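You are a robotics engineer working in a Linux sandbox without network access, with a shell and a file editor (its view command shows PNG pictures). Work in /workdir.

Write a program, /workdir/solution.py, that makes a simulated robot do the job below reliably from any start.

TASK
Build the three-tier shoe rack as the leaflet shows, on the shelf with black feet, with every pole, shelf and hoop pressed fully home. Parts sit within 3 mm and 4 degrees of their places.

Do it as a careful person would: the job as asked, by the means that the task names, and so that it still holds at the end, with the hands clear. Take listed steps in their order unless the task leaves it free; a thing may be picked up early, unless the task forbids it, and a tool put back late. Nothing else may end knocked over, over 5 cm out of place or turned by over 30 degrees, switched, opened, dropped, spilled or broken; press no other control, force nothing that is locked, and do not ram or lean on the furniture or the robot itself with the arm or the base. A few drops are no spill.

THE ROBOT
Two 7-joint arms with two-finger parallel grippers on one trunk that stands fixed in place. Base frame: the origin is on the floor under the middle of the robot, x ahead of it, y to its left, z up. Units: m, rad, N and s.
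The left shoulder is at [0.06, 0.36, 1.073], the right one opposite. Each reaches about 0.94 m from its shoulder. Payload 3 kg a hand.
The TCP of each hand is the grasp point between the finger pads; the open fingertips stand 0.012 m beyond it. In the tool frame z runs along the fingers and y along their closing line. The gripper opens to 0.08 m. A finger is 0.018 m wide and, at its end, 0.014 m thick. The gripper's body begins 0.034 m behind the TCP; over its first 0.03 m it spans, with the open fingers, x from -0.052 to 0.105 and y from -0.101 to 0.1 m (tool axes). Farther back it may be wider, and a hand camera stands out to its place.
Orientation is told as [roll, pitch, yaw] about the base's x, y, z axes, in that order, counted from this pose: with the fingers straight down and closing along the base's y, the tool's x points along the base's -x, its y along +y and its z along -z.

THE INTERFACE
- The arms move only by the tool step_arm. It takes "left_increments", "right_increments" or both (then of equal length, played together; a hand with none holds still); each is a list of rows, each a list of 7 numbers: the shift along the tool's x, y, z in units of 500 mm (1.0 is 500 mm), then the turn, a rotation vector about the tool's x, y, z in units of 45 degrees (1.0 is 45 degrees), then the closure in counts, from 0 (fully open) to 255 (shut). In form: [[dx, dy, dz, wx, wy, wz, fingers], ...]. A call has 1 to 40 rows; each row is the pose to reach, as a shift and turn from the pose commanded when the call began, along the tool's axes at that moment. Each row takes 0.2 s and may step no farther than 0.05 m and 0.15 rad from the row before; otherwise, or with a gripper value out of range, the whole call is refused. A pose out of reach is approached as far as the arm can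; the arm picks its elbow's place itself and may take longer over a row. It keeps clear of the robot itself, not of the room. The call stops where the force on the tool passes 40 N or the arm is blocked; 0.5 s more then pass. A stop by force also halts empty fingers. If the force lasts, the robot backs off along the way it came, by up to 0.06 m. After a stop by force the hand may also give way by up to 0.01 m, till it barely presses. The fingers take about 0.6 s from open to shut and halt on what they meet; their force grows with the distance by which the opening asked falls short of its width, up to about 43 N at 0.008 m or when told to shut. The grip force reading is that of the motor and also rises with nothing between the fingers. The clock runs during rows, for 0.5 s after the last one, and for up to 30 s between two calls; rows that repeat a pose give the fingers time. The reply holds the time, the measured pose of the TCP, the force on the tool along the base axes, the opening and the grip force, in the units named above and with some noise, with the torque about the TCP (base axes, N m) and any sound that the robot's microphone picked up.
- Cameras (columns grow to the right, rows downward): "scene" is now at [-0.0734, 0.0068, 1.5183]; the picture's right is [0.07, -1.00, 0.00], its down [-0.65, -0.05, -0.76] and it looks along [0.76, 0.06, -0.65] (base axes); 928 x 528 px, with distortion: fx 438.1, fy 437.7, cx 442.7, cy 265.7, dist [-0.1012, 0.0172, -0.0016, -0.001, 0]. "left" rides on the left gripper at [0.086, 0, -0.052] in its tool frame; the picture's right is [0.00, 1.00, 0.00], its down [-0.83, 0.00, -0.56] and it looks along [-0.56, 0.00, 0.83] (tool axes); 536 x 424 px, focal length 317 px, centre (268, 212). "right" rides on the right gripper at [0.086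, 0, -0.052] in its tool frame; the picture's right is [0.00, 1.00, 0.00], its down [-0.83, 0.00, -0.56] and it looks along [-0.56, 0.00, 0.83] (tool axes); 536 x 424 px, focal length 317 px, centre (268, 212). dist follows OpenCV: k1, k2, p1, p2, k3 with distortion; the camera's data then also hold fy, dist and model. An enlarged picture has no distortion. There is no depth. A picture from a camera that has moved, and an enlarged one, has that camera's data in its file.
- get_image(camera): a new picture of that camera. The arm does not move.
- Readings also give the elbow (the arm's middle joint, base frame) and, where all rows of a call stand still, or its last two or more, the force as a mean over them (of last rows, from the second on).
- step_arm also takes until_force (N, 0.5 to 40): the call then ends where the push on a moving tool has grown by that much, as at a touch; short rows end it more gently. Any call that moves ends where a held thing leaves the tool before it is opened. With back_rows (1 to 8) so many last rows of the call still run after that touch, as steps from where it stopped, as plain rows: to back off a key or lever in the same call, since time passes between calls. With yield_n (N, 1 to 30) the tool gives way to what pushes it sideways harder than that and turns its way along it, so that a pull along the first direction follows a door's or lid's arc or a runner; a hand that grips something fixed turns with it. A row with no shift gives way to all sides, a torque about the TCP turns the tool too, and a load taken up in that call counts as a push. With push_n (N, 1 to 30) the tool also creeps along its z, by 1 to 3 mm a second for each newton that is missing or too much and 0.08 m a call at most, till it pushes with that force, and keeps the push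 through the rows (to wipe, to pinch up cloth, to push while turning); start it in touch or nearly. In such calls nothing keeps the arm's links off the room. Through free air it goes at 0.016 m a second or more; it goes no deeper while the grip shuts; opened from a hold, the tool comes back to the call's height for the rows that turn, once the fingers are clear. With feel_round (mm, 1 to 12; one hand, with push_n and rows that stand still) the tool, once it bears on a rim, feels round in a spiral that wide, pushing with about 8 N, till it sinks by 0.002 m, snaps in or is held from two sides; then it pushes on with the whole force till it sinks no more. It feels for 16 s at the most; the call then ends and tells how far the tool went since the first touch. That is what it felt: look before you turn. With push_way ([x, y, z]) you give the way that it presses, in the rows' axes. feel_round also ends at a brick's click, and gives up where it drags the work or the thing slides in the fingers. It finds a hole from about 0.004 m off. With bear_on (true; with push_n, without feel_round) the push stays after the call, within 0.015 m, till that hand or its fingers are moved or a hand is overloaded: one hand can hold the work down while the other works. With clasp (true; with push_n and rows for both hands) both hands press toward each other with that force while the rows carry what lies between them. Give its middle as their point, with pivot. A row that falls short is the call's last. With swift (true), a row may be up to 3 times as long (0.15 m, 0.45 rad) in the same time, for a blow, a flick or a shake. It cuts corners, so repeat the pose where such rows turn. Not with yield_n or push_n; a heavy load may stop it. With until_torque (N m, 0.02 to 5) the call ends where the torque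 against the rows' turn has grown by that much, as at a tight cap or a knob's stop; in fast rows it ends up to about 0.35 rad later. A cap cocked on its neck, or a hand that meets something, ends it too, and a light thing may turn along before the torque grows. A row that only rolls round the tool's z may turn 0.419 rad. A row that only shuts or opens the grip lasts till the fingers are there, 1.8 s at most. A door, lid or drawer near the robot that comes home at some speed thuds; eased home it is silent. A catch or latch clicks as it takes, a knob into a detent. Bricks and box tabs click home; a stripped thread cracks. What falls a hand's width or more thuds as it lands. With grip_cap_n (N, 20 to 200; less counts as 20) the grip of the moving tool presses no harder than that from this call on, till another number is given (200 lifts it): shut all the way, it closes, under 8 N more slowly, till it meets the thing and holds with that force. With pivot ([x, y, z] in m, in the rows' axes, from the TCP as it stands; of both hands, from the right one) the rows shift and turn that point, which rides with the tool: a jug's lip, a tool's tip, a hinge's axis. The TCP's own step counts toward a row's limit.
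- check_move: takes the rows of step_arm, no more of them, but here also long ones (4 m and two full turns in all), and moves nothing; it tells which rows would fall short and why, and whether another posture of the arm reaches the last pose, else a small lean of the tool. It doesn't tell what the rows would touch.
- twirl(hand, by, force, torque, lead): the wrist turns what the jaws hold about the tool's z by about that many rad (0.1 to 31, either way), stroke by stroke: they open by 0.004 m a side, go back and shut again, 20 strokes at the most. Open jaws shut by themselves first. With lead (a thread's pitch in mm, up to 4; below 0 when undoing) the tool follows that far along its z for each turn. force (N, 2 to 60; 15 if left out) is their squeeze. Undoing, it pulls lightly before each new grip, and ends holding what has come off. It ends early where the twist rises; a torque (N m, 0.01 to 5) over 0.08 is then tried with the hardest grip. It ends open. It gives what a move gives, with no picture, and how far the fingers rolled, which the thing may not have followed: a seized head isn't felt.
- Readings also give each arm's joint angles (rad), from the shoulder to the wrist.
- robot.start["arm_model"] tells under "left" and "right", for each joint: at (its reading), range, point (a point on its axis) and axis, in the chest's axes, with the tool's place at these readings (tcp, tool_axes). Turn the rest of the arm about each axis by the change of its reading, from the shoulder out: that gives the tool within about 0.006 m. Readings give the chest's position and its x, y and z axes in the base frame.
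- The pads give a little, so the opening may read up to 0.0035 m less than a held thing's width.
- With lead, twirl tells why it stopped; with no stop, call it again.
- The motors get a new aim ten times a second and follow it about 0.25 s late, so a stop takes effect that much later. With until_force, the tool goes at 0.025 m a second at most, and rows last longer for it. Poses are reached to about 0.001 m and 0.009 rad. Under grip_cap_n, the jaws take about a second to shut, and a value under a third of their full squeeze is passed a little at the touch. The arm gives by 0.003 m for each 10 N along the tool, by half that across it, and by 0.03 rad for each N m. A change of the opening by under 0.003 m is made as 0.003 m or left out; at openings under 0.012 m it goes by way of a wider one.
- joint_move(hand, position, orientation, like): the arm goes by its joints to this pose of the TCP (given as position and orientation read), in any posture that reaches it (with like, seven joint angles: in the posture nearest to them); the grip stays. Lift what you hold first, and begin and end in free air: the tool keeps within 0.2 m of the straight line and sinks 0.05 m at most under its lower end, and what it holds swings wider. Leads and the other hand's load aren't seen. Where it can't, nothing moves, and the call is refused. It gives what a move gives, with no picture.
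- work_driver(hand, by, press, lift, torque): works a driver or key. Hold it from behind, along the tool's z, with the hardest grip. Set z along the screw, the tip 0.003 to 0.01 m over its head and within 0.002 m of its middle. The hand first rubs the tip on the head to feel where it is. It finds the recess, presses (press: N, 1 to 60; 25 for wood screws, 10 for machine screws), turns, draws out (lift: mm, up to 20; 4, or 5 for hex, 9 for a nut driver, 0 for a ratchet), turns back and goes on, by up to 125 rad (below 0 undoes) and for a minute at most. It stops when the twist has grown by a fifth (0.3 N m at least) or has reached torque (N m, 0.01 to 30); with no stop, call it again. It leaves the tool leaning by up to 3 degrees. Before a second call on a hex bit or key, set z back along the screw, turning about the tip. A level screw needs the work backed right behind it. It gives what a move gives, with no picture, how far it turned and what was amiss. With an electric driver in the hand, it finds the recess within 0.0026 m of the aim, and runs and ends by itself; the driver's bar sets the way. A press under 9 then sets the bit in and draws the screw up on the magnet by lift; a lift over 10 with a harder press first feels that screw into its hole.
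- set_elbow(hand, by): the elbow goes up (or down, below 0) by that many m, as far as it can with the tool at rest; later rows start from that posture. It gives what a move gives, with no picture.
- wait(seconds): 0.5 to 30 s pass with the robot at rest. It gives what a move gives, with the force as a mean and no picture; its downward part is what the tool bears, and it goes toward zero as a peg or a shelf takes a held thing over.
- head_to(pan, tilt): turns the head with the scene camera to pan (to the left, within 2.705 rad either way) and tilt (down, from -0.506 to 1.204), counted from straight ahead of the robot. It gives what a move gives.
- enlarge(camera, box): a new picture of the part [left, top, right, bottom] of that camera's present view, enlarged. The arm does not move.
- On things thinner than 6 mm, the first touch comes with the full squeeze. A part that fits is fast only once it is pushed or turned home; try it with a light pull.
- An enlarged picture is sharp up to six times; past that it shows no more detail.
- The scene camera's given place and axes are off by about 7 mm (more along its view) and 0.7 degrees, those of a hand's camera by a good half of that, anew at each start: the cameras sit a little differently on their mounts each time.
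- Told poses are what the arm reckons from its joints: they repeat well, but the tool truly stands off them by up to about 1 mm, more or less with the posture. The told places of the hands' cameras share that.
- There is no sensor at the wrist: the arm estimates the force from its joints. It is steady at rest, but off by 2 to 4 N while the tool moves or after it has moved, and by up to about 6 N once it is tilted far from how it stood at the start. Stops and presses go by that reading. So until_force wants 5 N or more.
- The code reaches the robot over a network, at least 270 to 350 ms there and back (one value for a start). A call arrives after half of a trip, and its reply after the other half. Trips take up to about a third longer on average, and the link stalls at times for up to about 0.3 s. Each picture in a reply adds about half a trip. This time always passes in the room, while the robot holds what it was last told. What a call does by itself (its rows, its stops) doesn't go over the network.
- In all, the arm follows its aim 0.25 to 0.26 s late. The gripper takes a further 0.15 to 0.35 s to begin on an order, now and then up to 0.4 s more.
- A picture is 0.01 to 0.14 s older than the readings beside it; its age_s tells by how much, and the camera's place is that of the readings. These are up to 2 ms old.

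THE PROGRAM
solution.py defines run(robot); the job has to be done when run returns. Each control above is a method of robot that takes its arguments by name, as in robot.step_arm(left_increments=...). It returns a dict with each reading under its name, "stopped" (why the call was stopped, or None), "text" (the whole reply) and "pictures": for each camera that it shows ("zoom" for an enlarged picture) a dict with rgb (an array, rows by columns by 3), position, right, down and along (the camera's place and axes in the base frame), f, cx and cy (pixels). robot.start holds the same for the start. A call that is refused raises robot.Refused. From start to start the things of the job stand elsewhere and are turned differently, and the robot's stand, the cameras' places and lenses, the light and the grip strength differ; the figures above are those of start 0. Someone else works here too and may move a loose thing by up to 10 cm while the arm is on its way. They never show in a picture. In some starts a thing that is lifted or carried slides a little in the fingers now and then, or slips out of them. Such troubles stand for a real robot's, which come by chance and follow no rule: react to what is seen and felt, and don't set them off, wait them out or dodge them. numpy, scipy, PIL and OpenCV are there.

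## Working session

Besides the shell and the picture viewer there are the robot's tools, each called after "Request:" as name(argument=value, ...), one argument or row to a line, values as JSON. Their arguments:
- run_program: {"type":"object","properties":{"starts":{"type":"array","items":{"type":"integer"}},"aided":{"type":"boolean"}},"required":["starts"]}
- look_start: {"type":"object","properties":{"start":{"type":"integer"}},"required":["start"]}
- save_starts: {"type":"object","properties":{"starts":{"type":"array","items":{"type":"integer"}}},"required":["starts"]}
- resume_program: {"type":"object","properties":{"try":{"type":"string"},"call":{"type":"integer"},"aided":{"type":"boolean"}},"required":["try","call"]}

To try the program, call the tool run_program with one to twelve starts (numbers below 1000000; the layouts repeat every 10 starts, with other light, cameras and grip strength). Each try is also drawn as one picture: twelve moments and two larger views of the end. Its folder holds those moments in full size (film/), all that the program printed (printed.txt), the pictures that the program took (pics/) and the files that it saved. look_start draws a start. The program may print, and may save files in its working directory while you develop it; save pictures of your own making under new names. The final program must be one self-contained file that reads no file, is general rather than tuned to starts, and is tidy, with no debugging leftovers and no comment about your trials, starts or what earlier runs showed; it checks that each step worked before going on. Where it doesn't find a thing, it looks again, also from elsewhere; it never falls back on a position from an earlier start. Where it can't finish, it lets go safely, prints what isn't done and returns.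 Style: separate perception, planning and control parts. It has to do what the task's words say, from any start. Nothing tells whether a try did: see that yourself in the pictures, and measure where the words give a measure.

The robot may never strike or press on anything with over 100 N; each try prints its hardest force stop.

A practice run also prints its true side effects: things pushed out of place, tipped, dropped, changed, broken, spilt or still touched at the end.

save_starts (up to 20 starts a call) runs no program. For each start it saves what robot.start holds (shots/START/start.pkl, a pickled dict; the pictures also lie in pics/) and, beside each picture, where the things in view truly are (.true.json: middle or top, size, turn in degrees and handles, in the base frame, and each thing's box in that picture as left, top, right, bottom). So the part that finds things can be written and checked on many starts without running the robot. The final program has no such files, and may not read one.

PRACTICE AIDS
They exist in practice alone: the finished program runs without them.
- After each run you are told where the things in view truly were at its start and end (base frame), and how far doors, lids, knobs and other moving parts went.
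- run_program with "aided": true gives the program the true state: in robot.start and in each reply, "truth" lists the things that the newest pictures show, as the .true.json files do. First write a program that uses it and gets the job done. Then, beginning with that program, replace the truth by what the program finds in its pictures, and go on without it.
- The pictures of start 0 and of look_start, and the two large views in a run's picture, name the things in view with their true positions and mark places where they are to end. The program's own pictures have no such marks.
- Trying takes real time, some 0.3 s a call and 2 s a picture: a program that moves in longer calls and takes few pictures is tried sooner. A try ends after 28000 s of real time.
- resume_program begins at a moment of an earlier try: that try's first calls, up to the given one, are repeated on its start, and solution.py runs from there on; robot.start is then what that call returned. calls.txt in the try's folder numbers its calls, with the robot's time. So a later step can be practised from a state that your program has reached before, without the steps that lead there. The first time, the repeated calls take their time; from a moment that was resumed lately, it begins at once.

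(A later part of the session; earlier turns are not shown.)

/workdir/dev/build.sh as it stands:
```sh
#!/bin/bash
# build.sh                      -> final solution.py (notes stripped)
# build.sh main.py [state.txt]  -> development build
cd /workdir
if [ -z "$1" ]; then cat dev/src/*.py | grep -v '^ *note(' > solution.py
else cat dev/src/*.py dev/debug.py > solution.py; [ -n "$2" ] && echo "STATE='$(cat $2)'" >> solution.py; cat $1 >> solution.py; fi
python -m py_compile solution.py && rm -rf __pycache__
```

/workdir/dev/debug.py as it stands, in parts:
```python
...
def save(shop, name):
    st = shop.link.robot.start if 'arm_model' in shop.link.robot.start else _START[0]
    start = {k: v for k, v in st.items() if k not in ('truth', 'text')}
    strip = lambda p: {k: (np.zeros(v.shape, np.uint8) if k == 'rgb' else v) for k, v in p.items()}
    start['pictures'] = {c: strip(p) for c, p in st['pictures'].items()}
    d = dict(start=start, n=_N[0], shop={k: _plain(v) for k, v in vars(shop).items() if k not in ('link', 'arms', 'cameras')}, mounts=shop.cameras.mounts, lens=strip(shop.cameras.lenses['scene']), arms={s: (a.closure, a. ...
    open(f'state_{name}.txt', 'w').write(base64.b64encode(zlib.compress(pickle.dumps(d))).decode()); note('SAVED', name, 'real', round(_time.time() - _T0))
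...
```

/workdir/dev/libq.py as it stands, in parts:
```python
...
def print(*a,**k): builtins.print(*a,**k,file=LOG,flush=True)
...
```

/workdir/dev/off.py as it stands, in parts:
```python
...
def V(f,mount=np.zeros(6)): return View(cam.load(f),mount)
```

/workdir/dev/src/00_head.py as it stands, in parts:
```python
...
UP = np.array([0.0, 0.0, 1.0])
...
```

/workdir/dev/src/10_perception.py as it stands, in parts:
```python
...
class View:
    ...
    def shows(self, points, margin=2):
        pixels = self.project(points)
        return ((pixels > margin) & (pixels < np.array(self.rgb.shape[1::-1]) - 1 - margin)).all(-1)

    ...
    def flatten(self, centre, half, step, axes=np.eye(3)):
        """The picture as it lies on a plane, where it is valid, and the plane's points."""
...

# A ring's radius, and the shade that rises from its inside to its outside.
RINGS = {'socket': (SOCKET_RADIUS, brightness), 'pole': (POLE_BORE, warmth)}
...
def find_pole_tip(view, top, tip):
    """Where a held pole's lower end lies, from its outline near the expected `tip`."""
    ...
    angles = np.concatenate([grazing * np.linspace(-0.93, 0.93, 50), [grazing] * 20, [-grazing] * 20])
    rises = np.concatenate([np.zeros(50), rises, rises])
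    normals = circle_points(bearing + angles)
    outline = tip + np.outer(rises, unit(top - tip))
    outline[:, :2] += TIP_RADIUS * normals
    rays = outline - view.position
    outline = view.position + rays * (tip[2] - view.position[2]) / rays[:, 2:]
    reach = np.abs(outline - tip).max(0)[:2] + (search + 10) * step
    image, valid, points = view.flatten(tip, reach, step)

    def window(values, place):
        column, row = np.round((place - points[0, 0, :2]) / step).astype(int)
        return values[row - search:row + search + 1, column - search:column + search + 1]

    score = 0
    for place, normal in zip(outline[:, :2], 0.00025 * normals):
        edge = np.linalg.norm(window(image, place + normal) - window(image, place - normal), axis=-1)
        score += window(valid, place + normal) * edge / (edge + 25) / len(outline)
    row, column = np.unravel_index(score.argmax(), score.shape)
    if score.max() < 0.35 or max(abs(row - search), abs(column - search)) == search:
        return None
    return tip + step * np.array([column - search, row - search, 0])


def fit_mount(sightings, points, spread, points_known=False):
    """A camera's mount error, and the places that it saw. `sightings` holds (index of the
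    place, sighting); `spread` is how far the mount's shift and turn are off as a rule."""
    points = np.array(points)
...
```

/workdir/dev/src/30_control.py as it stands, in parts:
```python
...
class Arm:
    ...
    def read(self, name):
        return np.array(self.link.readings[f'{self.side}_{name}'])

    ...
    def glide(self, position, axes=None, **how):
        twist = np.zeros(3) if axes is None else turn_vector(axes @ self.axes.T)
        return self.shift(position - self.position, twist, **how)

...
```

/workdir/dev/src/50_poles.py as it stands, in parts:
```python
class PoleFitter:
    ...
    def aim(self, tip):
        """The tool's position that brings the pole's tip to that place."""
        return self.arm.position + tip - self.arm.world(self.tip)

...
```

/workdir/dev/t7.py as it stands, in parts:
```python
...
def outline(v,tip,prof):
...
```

```bash
cd /workdir && cat dev/src/40_job.py dev/src/50_poles.py dev/src/90_run.py dev/debug.py dev/m1.py dev/off.py
```

```text
# ---------------------------------------------------------------------------------------------
# The job
# ---------------------------------------------------------------------------------------------

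class Workshop:
    """The robot and what it knows of the bench and the parts."""

    def __init__(self, robot):
        self.link = Link(robot)
        self.arms = {side: Arm(self.link, side) for side in SIDES}
        self.cameras = Cameras(self.link, self.arms)
        self.bench = BENCH_GUESS
        self.bench_edge = None
        self.base = None                      # the footed shelf, its length toward the left
        self.spare = {}                       # the shelves that wait, by name
        self.loose_poles = []                 # the tops of the poles that wait
        self.tiers = 1                        # shelves in the rack
        self.poles = {}                       # corner: top, of the poles on the highest shelf

    def deck(self):
        """The rack's highest shelf."""
        return Shelf(self.base.point(up=(self.tiers - 1) * (POLE_RISE + SKIRT)), self.base.axes)

    def corner(self, side, far):
        return next(k for k, (along, across) in enumerate(CORNERS)
                    if along == SIDES[side] and (across < 0) == far)

    def columns(self):
        tops = [*self.loose_poles, *self.poles.values()]
        return [Column.of_shelf(self.deck()), *map(Column.of_pole, tops)]

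    def headroom(self):
        """A height at which the empty hand passes over everything."""
        return max(column.top[2] for column in self.columns()) + 0.06

    def park(self, *sides):
        for side in sides or SIDES:
            arm = self.arms[side]
            if not arm.parked:
                if self.base is not None:
                    self.clear_away(arm)
                arm.park()

    def clear_away(self, arm):
        """Brings the hand up over the parts, drawing it in where the arm would overstretch."""
        goal = flat(arm.position) + max(arm.position[2], self.headroom()) * UP
        while arm.reach.span(goal, arm.axes) > EASY_SPAN + 0.008 and goal[0] > BENCH_X[0]:
            goal[0] -= 0.005
        if length(goal - arm.position) > 0.005:
            arm.glide(goal)

    def come_over(self, arm, position, axes):
        """Brings the empty hand to a pose from above."""
        self.clear_away(arm)
        above = flat(position) + max(position[2], self.headroom()) * UP
        while arm.reach.span(above, axes) > EASY_SPAN + 0.008 and above[0] > BENCH_X[0]:
            above[0] -= 0.005
        arm.swing(above, axes)
        if length(position - above) > 0.002:
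            arm.go(position, axes)

    def first_survey(self):
        """Finds the three shelves and the poles; the footed shelf is the lowest."""
        for _ in range(3):
            views = self.cameras.survey(self.bench + 0.03, self.bench + 0.1)
            shelves = find_shelves(views, self.bench + RESTING_HEIGHT - 0.01)[:3]
            if len(shelves) == 3:
                wooden = max(shelves, key=lambda shelf: top_redness(views, shelf))
                footed, grid = sorted((shelf for shelf in shelves if shelf is not wooden),
                                      key=lambda shelf: shelf.middle[2])
                self.base = footed.facing([0, 1, 0])
                self.spare = {'grid': grid, 'wood-topped': wooden}
                self.bench = footed.middle[2] - FOOTED_HEIGHT
                poles = find_poles(views, self.bench + POLE_LENGTH)[:8]
                self.loose_poles = [pole.point for pole in poles]
                if len(poles) == 8:
                    return views, poles
        raise Trouble('not all shelves and poles were found')

    def calibrate_hand(self, side, poles):
        """Finds a hand camera's mount error from the sockets and pole tops on its side.
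        Returns those places, each with its sighting by the scene camera; None if they disagree."""
        arm = self.arms[side]
        corners = [self.corner(side, far) for far in (False, True)]
        points = list(self.base.sockets()[corners])
        views = []
        for position, axes in calibration_poses(side, np.mean(points, axis=0), self.headroom() + 0.02):
            self.come_over(arm, position, axes)
            views.append(self.cameras.whole(side))
        self.park(side)
        poles = [pole for pole in poles if pole.point[1] * SIDES[side] > 0]
        for search in (0.025, 0.006):
            sightings = [(k, fit_ring(view, point, 'socket', search) if k < 2
                          else fit_ring(view, point, 'pole', 0.02))
                         for k, point in enumerate(points) for view in views if view.shows(point, 12)]
            sightings = [(k, seen) for k, seen in sightings if seen and seen.quality > 0.7]
            if len(sightings) < 4:
                return None
            mount, points, misses = fit_mount(sightings, points, (0.004, 0.007))
            for view in views:
                view.remount(mount)
            top = points[:2, 2].mean() - FOOTED_HEIGHT + POLE_LENGTH
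            points = [*points, *(pole.at_height(top) for pole in poles)][:2 + len(poles)]
        counts = np.bincount([k for (k, _), miss in zip(sightings, misses) if miss < 0.0008],
                             minlength=len(points))
        if counts.sum() < 0.8 * len(sightings) or (counts >= 2).sum() < 3 or counts[:2].max() < 2:
            return None
        self.cameras.mounts[side] = mount
        from_head = [self.base.sightings.get(k) for k in corners] + poles
        return [(point, seen) for point, seen, count in zip(points, from_head, counts)
                if seen and count >= 2]

    def get_ready(self):
        """Finds the parts and calibrates all three cameras on them."""
        self.park()
        self.cameras.face_bench()
        for _ in range(3):
            views, poles = self.first_survey()
            marks = [self.calibrate_hand(side, poles) for side in SIDES]
            if None in marks:
                continue
            points, sightings = zip(*marks[0], *marks[1])
            mount, _, misses = fit_mount(list(enumerate(sightings)), points, (0.007, 0.012), True)
            if misses.max() < 0.003:
                break
        else:
            raise Trouble('the cameras could not be calibrated')
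        self.cameras.mounts['scene'] = mount
        for view in views:
            view.remount(mount)
        self.base = fit_shelf(self.base, self.base.sightings, LYING_LEVEL)
        self.bench = self.base.middle[2] - FOOTED_HEIGHT
        self.bench_edge = find_bench_edge(views, self.base, self.bench)
        self.loose_poles = [pole.at_height(self.bench + POLE_LENGTH) for pole in poles]
        self.spare = {name: fit_shelf(shelf, shelf.sightings, LYING_LEVEL)
                      for name, shelf in self.spare.items()}


class PoleFitter:
    """Takes a pole from its block and presses it into a socket of the highest shelf."""

    def __init__(self, shop, side, far):
        self.shop, self.side, self.far = shop, side, far
        self.arm = shop.arms[side]
        self.corner = shop.corner(side, far)
        self.socket = shop.deck().sockets()[self.corner]
        self.top = self.tip = None            # of the held pole, in the tool's axes

    def fit(self):
        self.take()
        self.enter()
        self.press_home()

    def choose(self):
        """The lower tier uses up the far poles, which the rack would later hem in."""
        poles = sorted((top for top in self.shop.loose_poles if top[1] * SIDES[self.side] > 0),
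                       key=lambda top: top[0])
        if not poles:
            raise Trouble(f'no pole is left on the {self.side}')
        return poles[-1 if self.shop.tiers == 1 else 0]

    def take(self):
        shop, arm = self.shop, self.arm
        top = self.choose()
        shop.loose_poles = [other for other in shop.loose_poles if other is not top]
        taking, self.setting = plan_pole(self.side, arm.reach, top, self.socket, shop.columns())
        arm.jaws(0.036)
        shop.come_over(arm, top + 0.04 * UP, taking)
        seen = fit_ring(shop.cameras.whole(self.side), top, 'pole', 0.012)
        if not seen:
            raise Trouble('pole not seen')
        top = seen.at_height(top[2])
        arm.go(top + 0.018 * UP, taking, within=0.0006)
        if not arm.glide(top - POLE_GRIP * UP, pace=0.005, touch=8):
            raise Trouble('touched on the way down')
        self.top, self.tip = (arm.local(end) * [1, 0, 1] for end in (top, top - POLE_LENGTH * UP))
        arm.jaws(0)
        if not 0.019 < arm.gap < 0.025:
            raise Trouble('no pole in hand')
        arm.shift(0.035 * UP, pace=0.012)

    def aim(self, tip):
        """The tool's position that brings the pole's tip to that place."""
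        return self.arm.position + tip - self.arm.world(self.tip)

    def look(self):
        """Measures the socket and the pole's tip in one picture."""
        arm = self.arm
        view = self.shop.cameras.close_up(self.side, [self.socket, arm.world(self.tip)], 0.02)
        seen = fit_ring(view, self.socket, 'socket', 0.008)
        tip = find_pole_tip(view, arm.world(self.top), arm.world(self.tip))
        note('look', seen and (seen.quality, seen.radius, seen.at_height(self.socket[2]) - self.socket), tip is not None and tip - arm.world(self.tip))
        if not seen or tip is None:
            raise Trouble('socket or tip not seen')
        self.socket = seen.at_height(self.socket[2])
        self.tip = arm.local(tip)

    def enter(self):
        arm = self.arm
        hover = self.socket + 0.035 * UP
        arm.rise_to(self.aim(hover)[2])
        arm.go(hover - self.setting @ self.tip, self.setting)
        for offset in search_offsets():
            self.look()
            for height, pace in ((0.014, 0.005), (0.005, 0.002), (-0.008, 0.0012)):
                if not arm.glide(self.aim(self.socket + offset + height * UP), pace=pace, touch=6):
                    break
            depth = self.socket[2] - arm.world(self.tip)[2]
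            note('enter', depth, arm.world(self.tip) - self.socket, arm.world(self.top) - self.socket)
            if depth > 0.005:
                return
            arm.glide(self.aim(self.socket + 0.035 * UP))
        raise Trouble('the pole did not find its socket')

    def press_home(self):
        arm = self.arm
        snapped, lowest = arm.press(lambda: flat(self.socket - arm.world(self.top)))
        note('press', snapped, arm.world(self.top) - self.socket)
        arm.jaws(0.036)
        top = self.socket + POLE_RISE * UP
        arm.glide(top + 0.04 * UP)
        seen = fit_ring(self.shop.cameras.whole(self.side), top, 'pole')
        note('top', seen and (seen.quality, seen.radius, seen.at_height(top[2]) - top))
        self.shop.poles[self.corner] = seen.at_height(top[2])


def fit_poles(shop):
    for side in SIDES:
        for far in (True, False):
            PoleFitter(shop, side, far).fit()
        shop.park(side)


def run(robot):
    shop = Workshop(robot)
    shop.get_ready()
    fit_poles(shop)

# ======== development only ========
import pickle, base64, zlib, time as _time, traceback
np.set_printoptions(precision=4, suppress=True, linewidth=250)
_LOG = open('log.txt', 'w'); _N = [0]
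def _f(x):
    if isinstance(x, (float, np.floating)): return f'{x:.4f}'
    if isinstance(x, (tuple, list)): return '(' + ' '.join(_f(y) for y in x) + ')'
    return str(x)
def note(*a): print('#', _N[0], *map(_f, a), file=_LOG, flush=True)
_call = Link.call
def _logged(self, name, **k):
    _N[0] += 1
    try: s = _call(self, name, **k)
    except Exception as e:
        print(_N[0], name, 'EXC', e, {a: b for a, b in k.items() if 'incr' not in a}, file=_LOG, flush=True); raise
    r = self.readings; h = k.get('hand') or ('left' if 'left_increments' in k else 'right')
    extra = {a: b for a, b in r.items() if not a.startswith(('left_', 'right_', 'chest', 'head', 'left joints', 'right joints', 'stopped', 'hardest', 'stops so')) and a not in ('text', 'pictures', 'time_s', 'truth')}
    print(_N[0], name[:5], h[0], r['time_s'], r[h + '_position'], r[h + '_orientation'], 'F', r[h + '_force'], 'M', r[h + '_moment'], 'g', r[h + '_finger_gap'], 'q', np.round(r[h + '_joint angles'], 2).tolist(), ('STOP ' + s[:110]) if s else '', str(extra)[:200] if extra else '', file=_LOG, flush=True)
    return s
Link.call = _logged
def _counted(fn):
    def g(self, *a, **k):
        _N[0] += 1
        return fn(self, *a, **k)
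    return g
Link.picture = _counted(Link.picture); Link.enlarged = _counted(Link.enlarged)
_fit_mount = fit_mount
def fit_mount(*a, **k):
    m, p, e = _fit_mount(*a, **k); note('mount', m, 'n', len(e), 'miss mm', (e * 1e3).round(1), 'pts', p[:3].round(4).tolist()); return m, p, e
_plan_pole = plan_pole
def plan_pole(side, reach, top, socket, columns):
    a, b = _plan_pole(side, reach, top, socket, columns); note('plan', side, top, socket, 'tilt', np.degrees(np.arccos(-a[2, 2])), 'cam', a[:, 0], 'room', clearance(top - POLE_GRIP * UP, a, columns)); return a, b
def _plain(x):
    if isinstance(x, Shelf): return ('Shelf', x.middle, x.axes)
    if isinstance(x, dict): return {k: _plain(v) for k, v in x.items()}
    return x
def _unplain(x):
    if isinstance(x, tuple) and len(x) == 3 and isinstance(x[0], str) and x[0] == 'Shelf': return Shelf(x[1], x[2])
    if isinstance(x, dict): return {k: _unplain(v) for k, v in x.items()}
    return x
def save(shop, name):
    st = shop.link.robot.start if 'arm_model' in shop.link.robot.start else _START[0]
    start = {k: v for k, v in st.items() if k not in ('truth', 'text')}
    strip = lambda p: {k: (np.zeros(v.shape, np.uint8) if k == 'rgb' else v) for k, v in p.items()}
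    start['pictures'] = {c: strip(p) for c, p in st['pictures'].items()}
    d = dict(start=start, n=_N[0], shop={k: _plain(v) for k, v in vars(shop).items() if k not in ('link', 'arms', 'cameras')}, mounts=shop.cameras.mounts, lens=strip(shop.cameras.lenses['scene']), arms={s: (a.closure, a.parked) for s, a in shop.arms.items()})
    open(f'state_{name}.txt', 'w').write(base64.b64encode(zlib.compress(pickle.dumps(d))).decode()); note('SAVED', name, 'real', round(_time.time() - _T0))
_START = [None]; _T0 = _time.time()
def restore(robot, text):
    d = pickle.loads(zlib.decompress(base64.b64decode(text))); _START[0] = d['start']; _N[0] = d['n']
    class Fake: start = d['start']
    shop = Workshop(Fake); shop.link.robot = robot; shop.link.readings = robot.start
    vars(shop).update({k: _unplain(v) for k, v in d['shop'].items()}); shop.cameras.mounts = d['mounts']; shop.cameras.lenses['scene'] = d['lens']
    for s, a in shop.arms.items(): a.closure, a.parked = d['arms'][s]
    if 'left_position' not in robot.start or 'arm_model' not in robot.start: shop.link.call('wait', seconds=0.5)
    return shop
def run(robot):
    shop = Workshop(robot)
    shop.get_ready(); note('bench', shop.bench, shop.bench_edge, shop.base.middle, [s.middle for s in shop.spare.values()], shop.loose_poles); save(shop, 'ready')
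    fit_poles(shop); save(shop, 'poles1')
import sys,glob,json,time; sys.path.insert(0,'/workdir/dev'); import cam
for f in sorted(glob.glob('/workdir/dev/src/[0-2]*.py')): exec(compile(open(f).read(),f,'exec'))
np.set_printoptions(precision=4,suppress=True,linewidth=200)
def V(f,mount=np.zeros(6)): return View(cam.load(f),mount)
```

```bash
cd /workdir; ls runs/015_start4 runs/015_start4/pics; sed -n 25,70p runs/015_start4/log.txt | cut -c1-330; sed -n 25,60p runs/015_start4/calls.txt | cut -c1-150
```

```text
runs/015_start4:
calls.txt
film
film.png
log.txt
pics
printed.txt
solution.py
state_ready.txt

runs/015_start4/pics:
000_left.json
000_left.png
000_right.json
000_right.png
000_scene.json
000_scene.png
005_scene.json
005_scene.png
006_zoom.json
006_zoom.png
007_zoom.json
007_zoom.png
008_zoom.json
008_zoom.png
009_zoom.json
009_zoom.png
010_zoom.json
010_zoom.png
011_zoom.json
011_zoom.png
014_left.json
014_left.png
016_left.json
016_left.png
019_left.json
019_left.png
021_left.json
021_left.png
025_right.json
025_right.png
028_right.json
028_right.png
030_right.json
030_right.png
033_right.json
033_right.png
039_left.json
039_left.png
048_zoom.json
048_zoom.png
055_zoom.json
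055_zoom.png
061_zoom.json
061_zoom.png
33 step_ l 56.7 [0.7949, 0.2703, 0.9459] [0.002, -0.169, 0.435] F [0.4, 1.4, 0.7] M [-0.26, 0.15, -0.07] g 0.0367 q [0.24, 0.65, -0.13, 1.49, -0.02, 0.86, 0.59]  
34 step_ l 59.2 [0.7956, 0.2703, 0.9086] [0.002, -0.169, 0.435] F [-0.7, 0.2, 0.4] M [-0.05, 0.21, -0.09] g 0.0367 q [0.24, 0.7, -0.12, 1.5, -0.02, 0.8, 0.6]  
35 step_ l 60.6 [0.7957, 0.2701, 0.9087] [0.001, -0.169, 0.443] F [-1.0, -0.3, 0.7] M [-0.02, 0.19, -0.1] g 0.0221 q [0.24, 0.7, -0.13, 1.5, -0.02, 0.8, 0.6]  
36 step_ l 62.0 [0.7956, 0.2704, 0.9442] [0.001, -0.169, 0.443] F [0.2, 1.0, 0.9] M [-0.09, 0.13, -0.03] g 0.0221 q [0.24, 0.66, -0.13, 1.49, -0.02, 0.86, 0.6]  
37 step_ l 63.3 [0.7957, 0.2705, 0.982] [0.001, -0.168, 0.443] F [0.9, -0.2, 0.0] M [0.05, 0.26, -0.17] g 0.0221 q [0.24, 0.61, -0.13, 1.46, -0.02, 0.93, 0.6]  
38 step_ l 65.5 [0.852, 0.2063, 0.9827] [-0.002, -0.175, -0.094] F [-0.1, 1.0, 0.5] M [-0.07, 0.15, -0.2] g 0.0221 q [0.19, 0.86, 0.01, 1.03, -0.03, 1.07, 0.11]  
# 39 look (0.7833 0.0106 [-0.0002 -0.0007  0.    ]) [ 0.0051 -0.0002  0.    ]
40 step_ l 68.0 [0.8471, 0.2065, 0.9617] [-0.002, -0.175, -0.094] F [0.7, 0.2, 1.3] M [-0.01, 0.3, -0.13] g 0.0221 q [0.19, 0.86, 0.01, 1.1, -0.03, 1.01, 0.12]  
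41 step_ l 69.8 [0.846, 0.2059, 0.9525] [-0.002, -0.175, -0.094] F [0.7, 0.1, 1.7] M [-0.18, 0.32, -0.15] g 0.0221 q [0.19, 0.86, 0.01, 1.12, -0.03, 0.99, 0.12]  
42 step_ l 72.5 [0.8463, 0.2061, 0.9477] [-0.002, -0.175, -0.094] F [1.2, -0.3, 2.2] M [-0.01, 0.35, -0.08] g 0.0221 q [0.19, 0.87, 0.01, 1.12, -0.03, 0.98, 0.12] STOP stopped in row 9 (left hand): the force on the tool changed by as much as was asked; the commanded pose now li 
# 42 enter -0.0001 [-0.0004 -0.0001  0.0001] [-0.0066  0.0006  0.1881]
43 step_ l 73.8 [0.8462, 0.2061, 0.9825] [-0.002, -0.175, -0.094] F [-0.7, 1.2, 0.2] M [0.06, -0.02, -0.14] g 0.0221 q [0.19, 0.83, 0.01, 1.08, -0.03, 1.05, 0.12]  
# 44 look (0.6750 0.0106 [0.     0.0001 0.    ]) [-0.0053  0.      0.    ]
45 step_ l 76.2 [0.8525, 0.206, 0.9618] [-0.002, -0.175, -0.094] F [0.3, 1.0, 2.2] M [-0.14, 0.22, -0.1] g 0.0221 q [0.19, 0.88, 0.01, 1.05, -0.03, 1.03, 0.12]  
46 step_ l 78.1 [0.8523, 0.2062, 0.9524] [-0.002, -0.175, -0.094] F [0.8, 0.5, 1.4] M [-0.08, 0.07, -0.14] g 0.0221 q [0.19, 0.89, 0.01, 1.06, -0.03, 1.01, 0.12]  
47 step_ l 81.1 [0.8523, 0.2061, 0.9429] [-0.002, -0.176, -0.103] F [-0.9, -1.0, 5.4] M [-0.13, 0.21, -0.05] g 0.0221 q [0.18, 0.9, 0.02, 1.07, -0.03, 1.0, 0.11]  
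# 47 enter 0.0047 [ 0.0004 -0.0002 -0.0047] [-0.0006  0.0005  0.1833]
48 step_ l 82.5 [0.8509, 0.2064, 0.9797] [0.0, -0.174, -0.103] F [-0.2, 0.0, -1.3] M [-0.2, 0.2, -0.15] g 0.0221 q [0.18, 0.86, 0.02, 1.04, -0.03, 1.06, 0.11]  
# 49 look None [0.0008 0.0006 0.    ]
25 40.5 s get_image
26 43.8 s joint_move
27 44.2 s get_image
28 48.3 s joint_move
29 50.6 s step_arm
30 54.0 s joint_move
31 55.1 s step_arm
32 55.5 s get_image
33 56.7 s step_arm
34 59.2 s step_arm
35 60.6 s step_arm
36 62.0 s step_arm
37 63.3 s step_arm
38 65.5 s step_arm
39 65.9 s enlarge
40 68.0 s step_arm
41 69.8 s step_arm
42 72.5 s step_arm
43 73.8 s step_arm
44 74.1 s enlarge
45 76.2 s step_arm
46 78.1 s step_arm
47 81.1 s step_arm
48 82.5 s step_arm
49 82.9 s enlarge
```

View /workdir/start0/pics/000_scene.png

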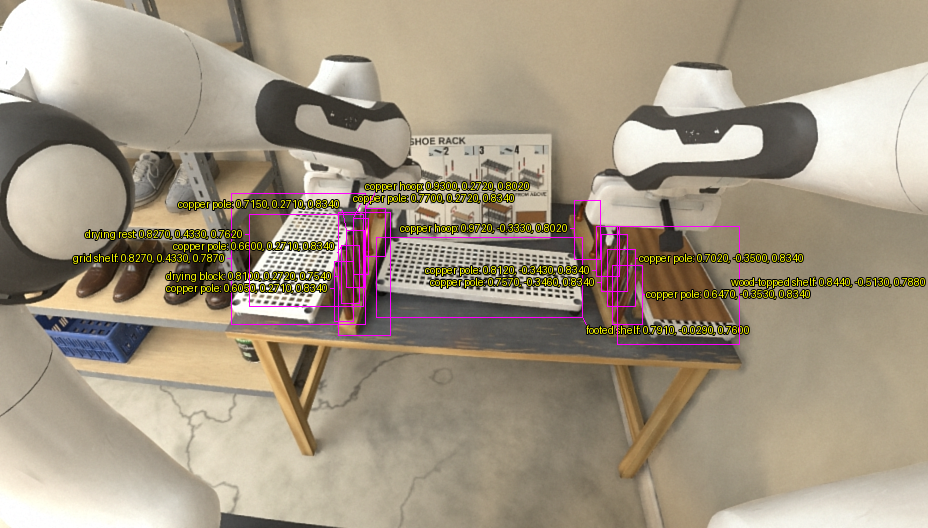

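```bash
cd /workdir && cat dev/mont.py && python dev/mont.py /tmp/m.png 2 1.0 runs/015_start4/pics/039_left.png runs/015_start4/pics/048_zoom.png runs/015_start4/pics/055_zoom.png runs/015_start4/pics/061_zoom.png && cat runs/015_start4/pics/048_zoom.json
```

```text
import sys
from PIL import Image, ImageDraw
# usage: mont.py out cols scale files...
out,cols,sc=sys.argv[1],int(sys.argv[2]),float(sys.argv[3]); fs=sys.argv[4:]
ims=[Image.open(f).convert('RGB') for f in fs]; ims=[i.resize((int(i.width*sc),int(i.height*sc)),Image.LANCZOS) for i in ims]
w=max(i.width for i in ims); h=max(i.height for i in ims)
W=Image.new('RGB',(w*cols,h*((len(ims)+cols-1)//cols)))
for k,i in enumerate(ims):
    ImageDraw.Draw(i).text((3,3),fs[k].split('/')[-1],fill=(255,0,255)); W.paste(i,((k%cols)*w,(k//cols)*h))
W.save(out)
{"position": [0.7579, 0.2154, 1.0184], "right": [0.0934, 0.9956, -0.0005], "down": [0.7135, -0.0665, 0.6975], "along": [0.6944, -0.0655, -0.7166], "f": 1450.4, "cx": 252.0, "cy": 789.2, "age_s": 0.136}
```

View /tmp/m.png

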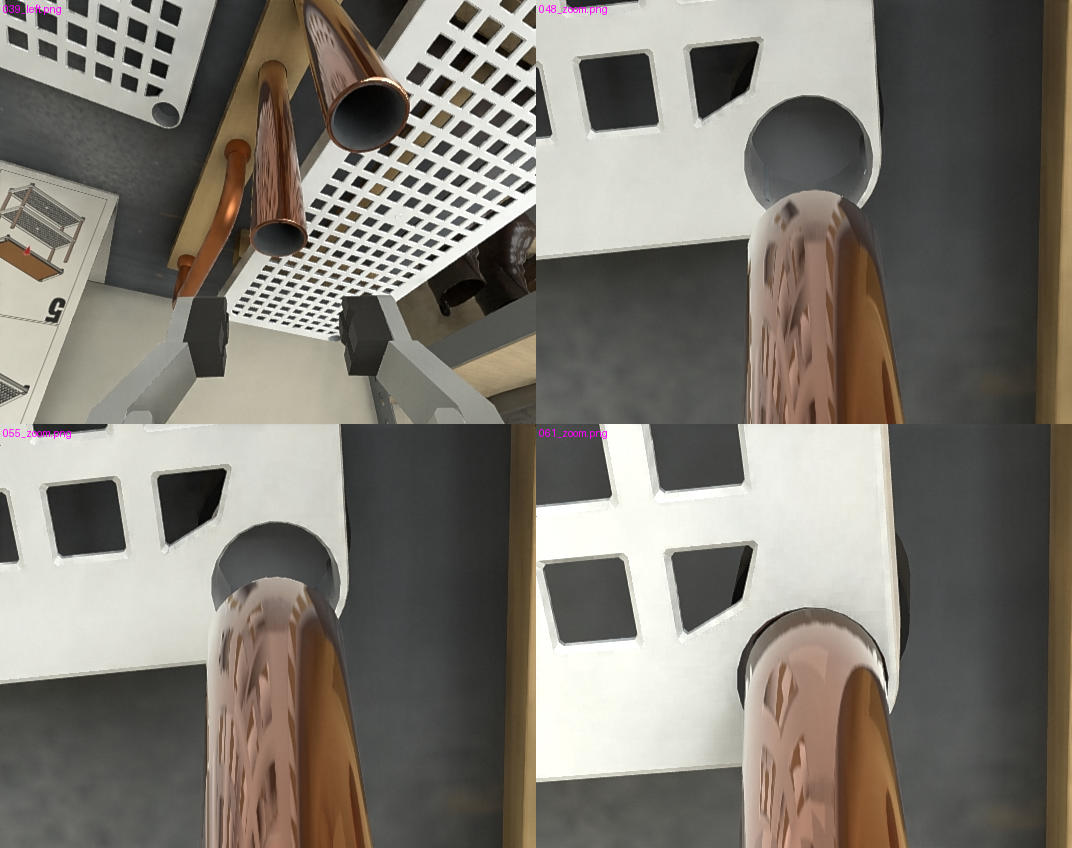

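```bash
cd /workdir && cat > /tmp/a.py <<'E'
import numpy as np,cv2
from PIL import Image
out=[]
for n in ('048','055','061'):
    im=np.asarray(Image.open(f'runs/015_start4/pics/{n}_zoom.png').convert('RGB'),np.float32)
    b=cv2.GaussianBlur(im,(0,0),1.0)
    r=np.log((b[...,0]+8)/(b[...,1]+8))
    print(np.median(r), np.percentile(r,[10,30,50,70,90]))
    out.append(np.clip((r+0.05)/0.25,0,1)*255)
Image.fromarray(np.uint8(np.hstack(out))).save('/tmp/m.png')
E
python /tmp/a.py; ls shots | head -30; python dev/mont.py /tmp/m2.png 3 0.45 shots/{0,1,2,3,4,5,6,7,8}/pics/*scene.png
```

```text
-0.0040153307 [-0.02370387 -0.01262214 -0.00401533  0.00036069  0.18923363]
-0.0033762162 [-0.02283655 -0.01131    -0.00337622  0.00190851  0.22634125]
-0.0028370891 [-0.02055156 -0.00822579 -0.00283709  0.00164472  0.19672292]
0
1
10
11
12
13
14
15
16
17
18
19
2
3
4
5
6
7
8
9
```

View /tmp/m.png

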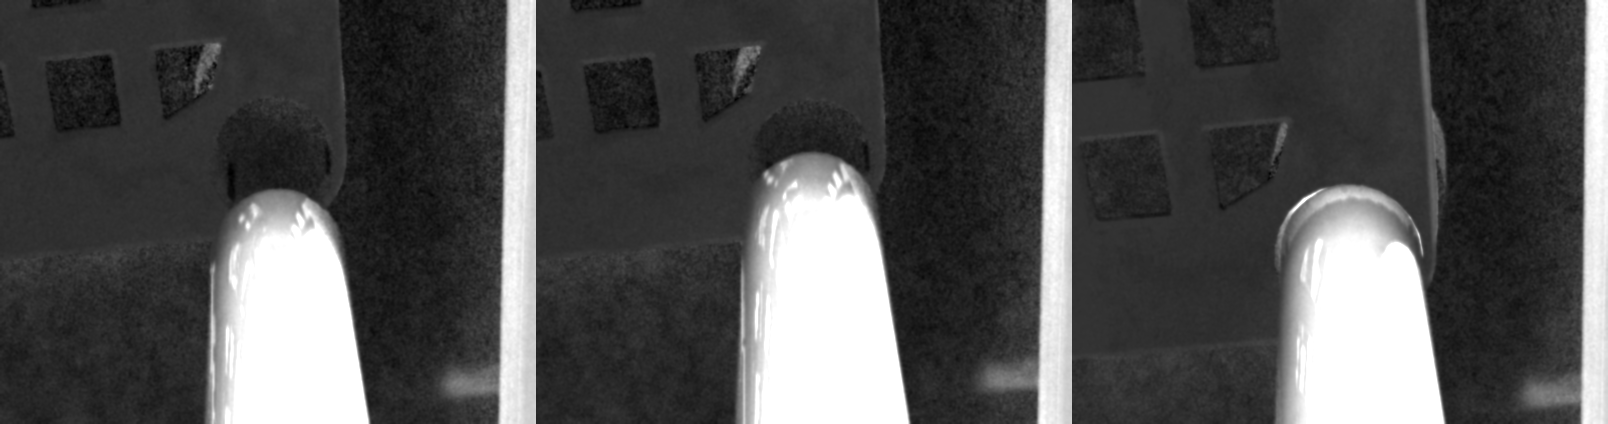

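View /tmp/m2.png

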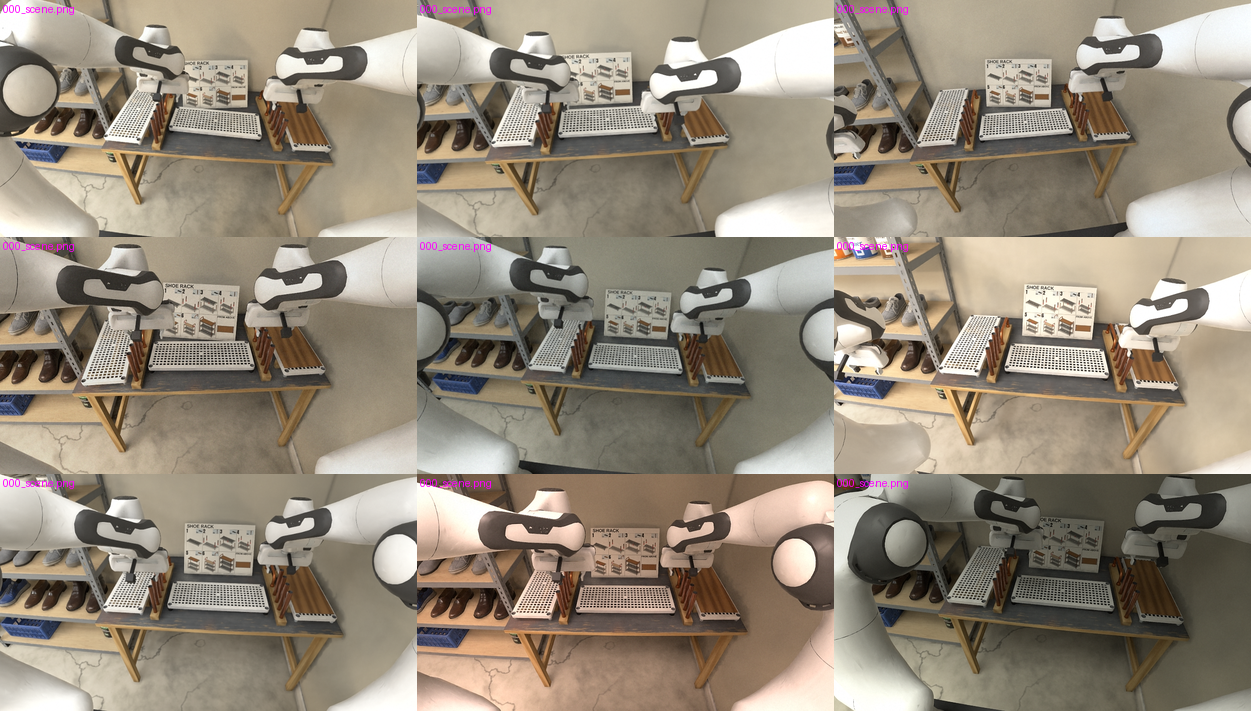

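```bash
cd /workdir && python - <<'E'
import re
p='dev/src/10_perception.py'; s=open(p).read()
s=s.replace('''# A ring's radius, and the shade''','''def copper(image, valid, full=0.08):
    """1 where the picture is redder than its grey parts by `full`, 0 where it is grey."""
    tint = np.log((image[..., 0] + 8) / (image[..., 1] + 8))
    return np.clip((tint - np.percentile(tint[valid], 25)) / full, 0, 1)


# A ring's radius, and the shade''')
old=s[s.index("    image, valid, points = view.flatten(tip, reach, step)"):s.index("def fit_mount")]
new='''    image, valid, points = view.flatten(tip, reach, step)
    if not view.shows(tip):
        return None
    shade = copper(image, valid)

    def window(values, place):
        column, row = np.round((place - points[0, 0, :2]) / step).astype(int)
        return values[row - search:row + search + 1, column - search:column + search + 1]

    score = np.mean([window(valid, place + out) * (window(shade, place - out) - window(shade, place + out))
                     for place, out in zip(outline[:, :2], 0.0003 * normals)], axis=0)
    row, column = np.unravel_index(score.argmax(), score.shape)
    note('tip score', score.max())
    if score.max() < 0.3 or max(abs(row - search), abs(column - search)) == search:
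        return None
    return tip + step * np.array([column - search, row - search, 0])


'''
s=s.replace(old,new); open(p,'w').write(s)
p='dev/src/50_poles.py'; s=open(p).read()
s=s.replace('''            for height, pace in ((0.014, 0.005), (0.005, 0.002), (-0.008, 0.0012)):
                if not arm.glide(self.aim(self.socket + offset + height * UP), pace=pace, touch=6):''','''            for height, pace in ((0.014, 0.005), (0.005, 0.002), (-0.012, 0.0012)):
                if not arm.glide(self.aim(self.socket + offset + height * UP), pace=pace, touch=9):''')
s=s.replace("if depth > 0.005:","if depth > 0.0025:")
open(p,'w').write(s)
E
cat > /tmp/a.py <<'E'
exec(open('/workdir/dev/off.py').read())
def note(*a): print(*a)
import re
m=[l for l in open('/workdir/runs/015_start4/log.txt') if 'mount' in l]; print(m[1][:120])
mount=np.array([float(x) for x in re.search(r'\[(.*?)\]',m[1]).group(1).split()])
for n,tcp in (('048',[0.852,0.2063,0.9827]),('055',[0.8462,0.2061,0.9825])):
    v=V(f'/workdir/runs/015_start4/pics/{n}_zoom.png',mount); tcp=np.array(tcp)
    tip=tcp-0.1687*UP; print(find_pole_tip(v,tcp+0.0193*UP,tip)-tip)
E
python /tmp/a.py; dev/build.sh dev/m1.py
```

```text
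# 19 mount [-0.0052  0.0041 -0.0014 -0.0009  0.0007  0.0078] n 21 miss mm [0.1 0.1 0.1 0.1 0.1 0.1 0.1 0.1 0.2 0.2 0.1 0
tip score 0.6681421
[ 0.0008 -0.0005  0.    ]
tip score 0.6420158
[ 0.0004 -0.0007  0.    ]
```

Request:
run_program(
  starts=[4],
  aided=true,
)

```text
start 4: the program crashed; ended at 182 s after 113 calls; force stops 0; side effects: sr pole7 is still touched; picture: runs/016_start4/film.png
truly, at the start (base frame, m): footed shelf middle [0.765, -0.035, 0.76], turned -90.0 degrees; grid shelf middle [0.85, 0.422, 0.787], turned 0.0 degrees; wood-topped shelf middle [0.85, -0.492, 0.788], turned 0.0 degrees; copper pole middle [0.63, 0.27, 0.834], turned -90.0 degrees; copper pole middle [0.685, 0.27, 0.834], turned -90.0 degrees; copper pole middle [0.74, 0.27, 0.834], turned -90.0 degrees; copper pole middle [0.795, 0.27, 0.834], turned -90.0 degrees; copper pole middle [0.63, -0.34, 0.834], turned -90.0 degrees; copper pole middle [0.685, -0.34, 0.834], turned -90.0 degrees; copper pole middle [0.74, -0.34, 0.834], turned -90.0 degrees; copper pole middle [0.795, -0.34, 0.834], turned -90.0 degrees; copper hoop middle [0.955, 0.27, 0.802], turned -90.0 degrees; copper hoop middle [0.955, -0.34, 0.802], turned -90.0 degrees; drying block middle [0.835, -0.34, 0.754], turned -90.0 degrees; drying rest middle [0.85, -0.492, 0.762], turned -90.0 degrees; drying block middle [0.835, 0.27, 0.754], turned -90.0 degrees
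truly, at the end (base frame, m): footed shelf middle [0.761, -0.033, 0.76], turned -90.0 degrees; grid shelf middle [0.85, 0.422, 0.787], turned 0.0 degrees; wood-topped shelf middle [0.85, -0.492, 0.788], turned 0.0 degrees; copper pole middle [0.63, 0.27, 0.834], turned -90.0 degrees; copper pole middle [0.685, 0.27, 0.834], turned -90.0 degrees; copper pole middle [0.671, 0.207, 0.857], turned -97.0 degrees; copper pole middle [0.847, 0.208, 0.857], turned -119.0 degrees; copper pole middle [0.63, -0.34, 0.834], turned -90.0 degrees; copper pole middle [0.685, -0.34, 0.834], turned -90.0 degrees; copper pole middle [0.675, -0.276, 0.908], turned -86.0 degrees; copper pole middle [0.85, -0.273, 0.857], turned -63.0 degrees; copper hoop middle [0.955, 0.27, 0.802], turned -90.0 degrees; copper hoop middle [0.955, -0.34, 0.802], turned -90.0 degrees; drying block middle [0.835, -0.34, 0.754], turned -90.0 degrees; drying rest middle [0.85, -0.492, 0.762], turned -90.0 degrees
Traceback (most recent call last):
  File "solution.py", line 1030, in run
    fit_poles(shop); save(shop, 'poles1')
    ~~~~~~~~~^^^^^^
  File "solution.py", line 962, in fit_poles
    PoleFitter(shop, side, far).fit()
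    ~~~~~~~~~~~~~~~~~~~~~~~~~~~~~~~^^
  File "solution.py", line 883, in fit
    self.enter()
    ~~~~~~~~~~^^
  File "solution.py", line 936, in enter
    self.look()
    ~~~~~~~~~^^
  File "solution.py", line 926, in look
    raise Trouble('socket or tip not seen')
<run_path>.Trouble: socket or tip not seen
```

```bash
cd /workdir && grep -E "^#|STOP|EXC|\{" $(ls -d runs/*|tail -1)/log.txt | cut -c1-260 | tail -n +6
```

```text
# 28 bench 0.7403 0.5556 [ 0.7645 -0.0347  0.7793] ([0.8479 0.4223 0.8048] [ 0.85   -0.4909  0.8063]) ([ 0.6863 -0.3401  0.9283] [ 0.7415 -0.34    0.9283] [ 0.6312 -0.3402  0.9283] [ 0.7967 -0.34    0.9283] [0.6284 0.27   0.9283] [0.7935 0.2704 0.9283] [0.6836
# 28 SAVED ready real 42
# 28 plan left [0.7935 0.2704 0.9283] [0.8516 0.2061 0.7793] tilt 10.0000 cam [-0.8925 -0.4162 -0.1736] room 0.0121
# 40 tip score 0.6674
# 40 look (0.7667 0.0106 [ 0.0006 -0.0001  0.    ]) [0.0004 0.     0.    ]
43 step_ l 75.8 [0.8522, 0.2063, 0.943] [-0.003, -0.174, -0.092] F [0.3, -0.1, 1.4] M [-0.09, 0.11, -0.17] g 0.0221 q [0.19, 0.9, 0.01, 1.07, -0.03, 1.0, 0.11] STOP stopped in row 15 (left hand): the force on the tool changed by as much as was asked; the comma
# 43 enter 0.0059 [ 0.0004 -0.0002 -0.0059] [0.0005 0.0003 0.1821]
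48 step_ l 83.8 [0.852, 0.2057, 0.9328] [0.0, -0.187, -0.094] F [-1.9, 0.1, 25.6] M [0.18, 0.27, -0.04] g 0.0221 q [0.19, 0.9, 0.01, 1.1, -0.03, 0.96, 0.12]  {'heard': 'snap'}
# 49 press True [-0.0006  0.0001  0.172 ]
# 52 top (1.0000 0.0094 [-0.0025  0.0009  0.    ])
# 52 plan left [0.7387 0.2703 0.9283] [0.6756 0.2054 0.7793] tilt 0.0000 cam [-1.  0.  0.] room 0.0200
# 63 tip score 0.4545
# 63 look (0.7250 0.0106 [-0.0013  0.0005  0.    ]) [0.0006 0.0008 0.    ]
66 step_ l 111.3 [0.673, 0.2051, 0.9434] [0.002, -0.003, -0.121] F [-0.5, 0.8, 0.9] M [-0.08, 0.26, -0.21] g 0.0226 q [0.21, 0.39, 0.04, 1.88, -0.03, 0.87, 0.14] STOP stopped in row 14 (left hand): the force on the tool changed by as much as was asked; the com
# 66 enter 0.0057 [ 0.0003  0.0002 -0.0057] [-0.0009 -0.0009  0.1823]
74 step_ l 122.8 [0.6702, 0.207, 0.9358] [0.002, -0.005, -0.117] F [0.7, -0.2, -1.1] M [-0.13, 0.19, -0.14] g 0.0226 q [0.2, 0.39, 0.04, 1.9, -0.03, 0.85, 0.14]  {'heard': 'snap'}
# 74 press True [-0.0038  0.001   0.1747]
# 77 top (1.0000 0.0095 [-0.0058  0.0026  0.    ])
# 79 plan right [ 0.7967 -0.34    0.9283] [ 0.8534 -0.2749  0.7793] tilt 8.0000 cam [-0.8975  0.4185 -0.1392] room 0.0131
# 90 tip score 0.6050
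# 90 look (0.8083 0.0106 [-0.003   0.0031  0.    ]) [-0.0005  0.0016  0.    ]
# 93 enter 0.0091 [ 0.0001  0.0002 -0.0091] [ 0.0012 -0.0018  0.1789]
96 step_ r 160.1 [0.8505, -0.2724, 0.933] [-0.005, -0.147, 0.05] F [-1.5, -2.0, 19.0] M [-0.06, 0.1, 0.04] g 0.0221 q [0.11, 0.88, 0.01, 1.13, -0.02, 0.99, 0.07]  {'heard': 'snap'}
# 97 press True [ 0.0003 -0.0004  0.1714]
# 100 top (1.0000 0.0097 [-0.0002  0.0007  0.    ])
# 100 plan right [ 0.7415 -0.34    0.9283] [ 0.6774 -0.2756  0.7793] tilt 0.0000 cam [-1.  0.  0.] room 0.0200
# 113 tip score 0.2776
# 113 look (0.7333 0.0107 [-0.0031  0.0021  0.    ]) False
```

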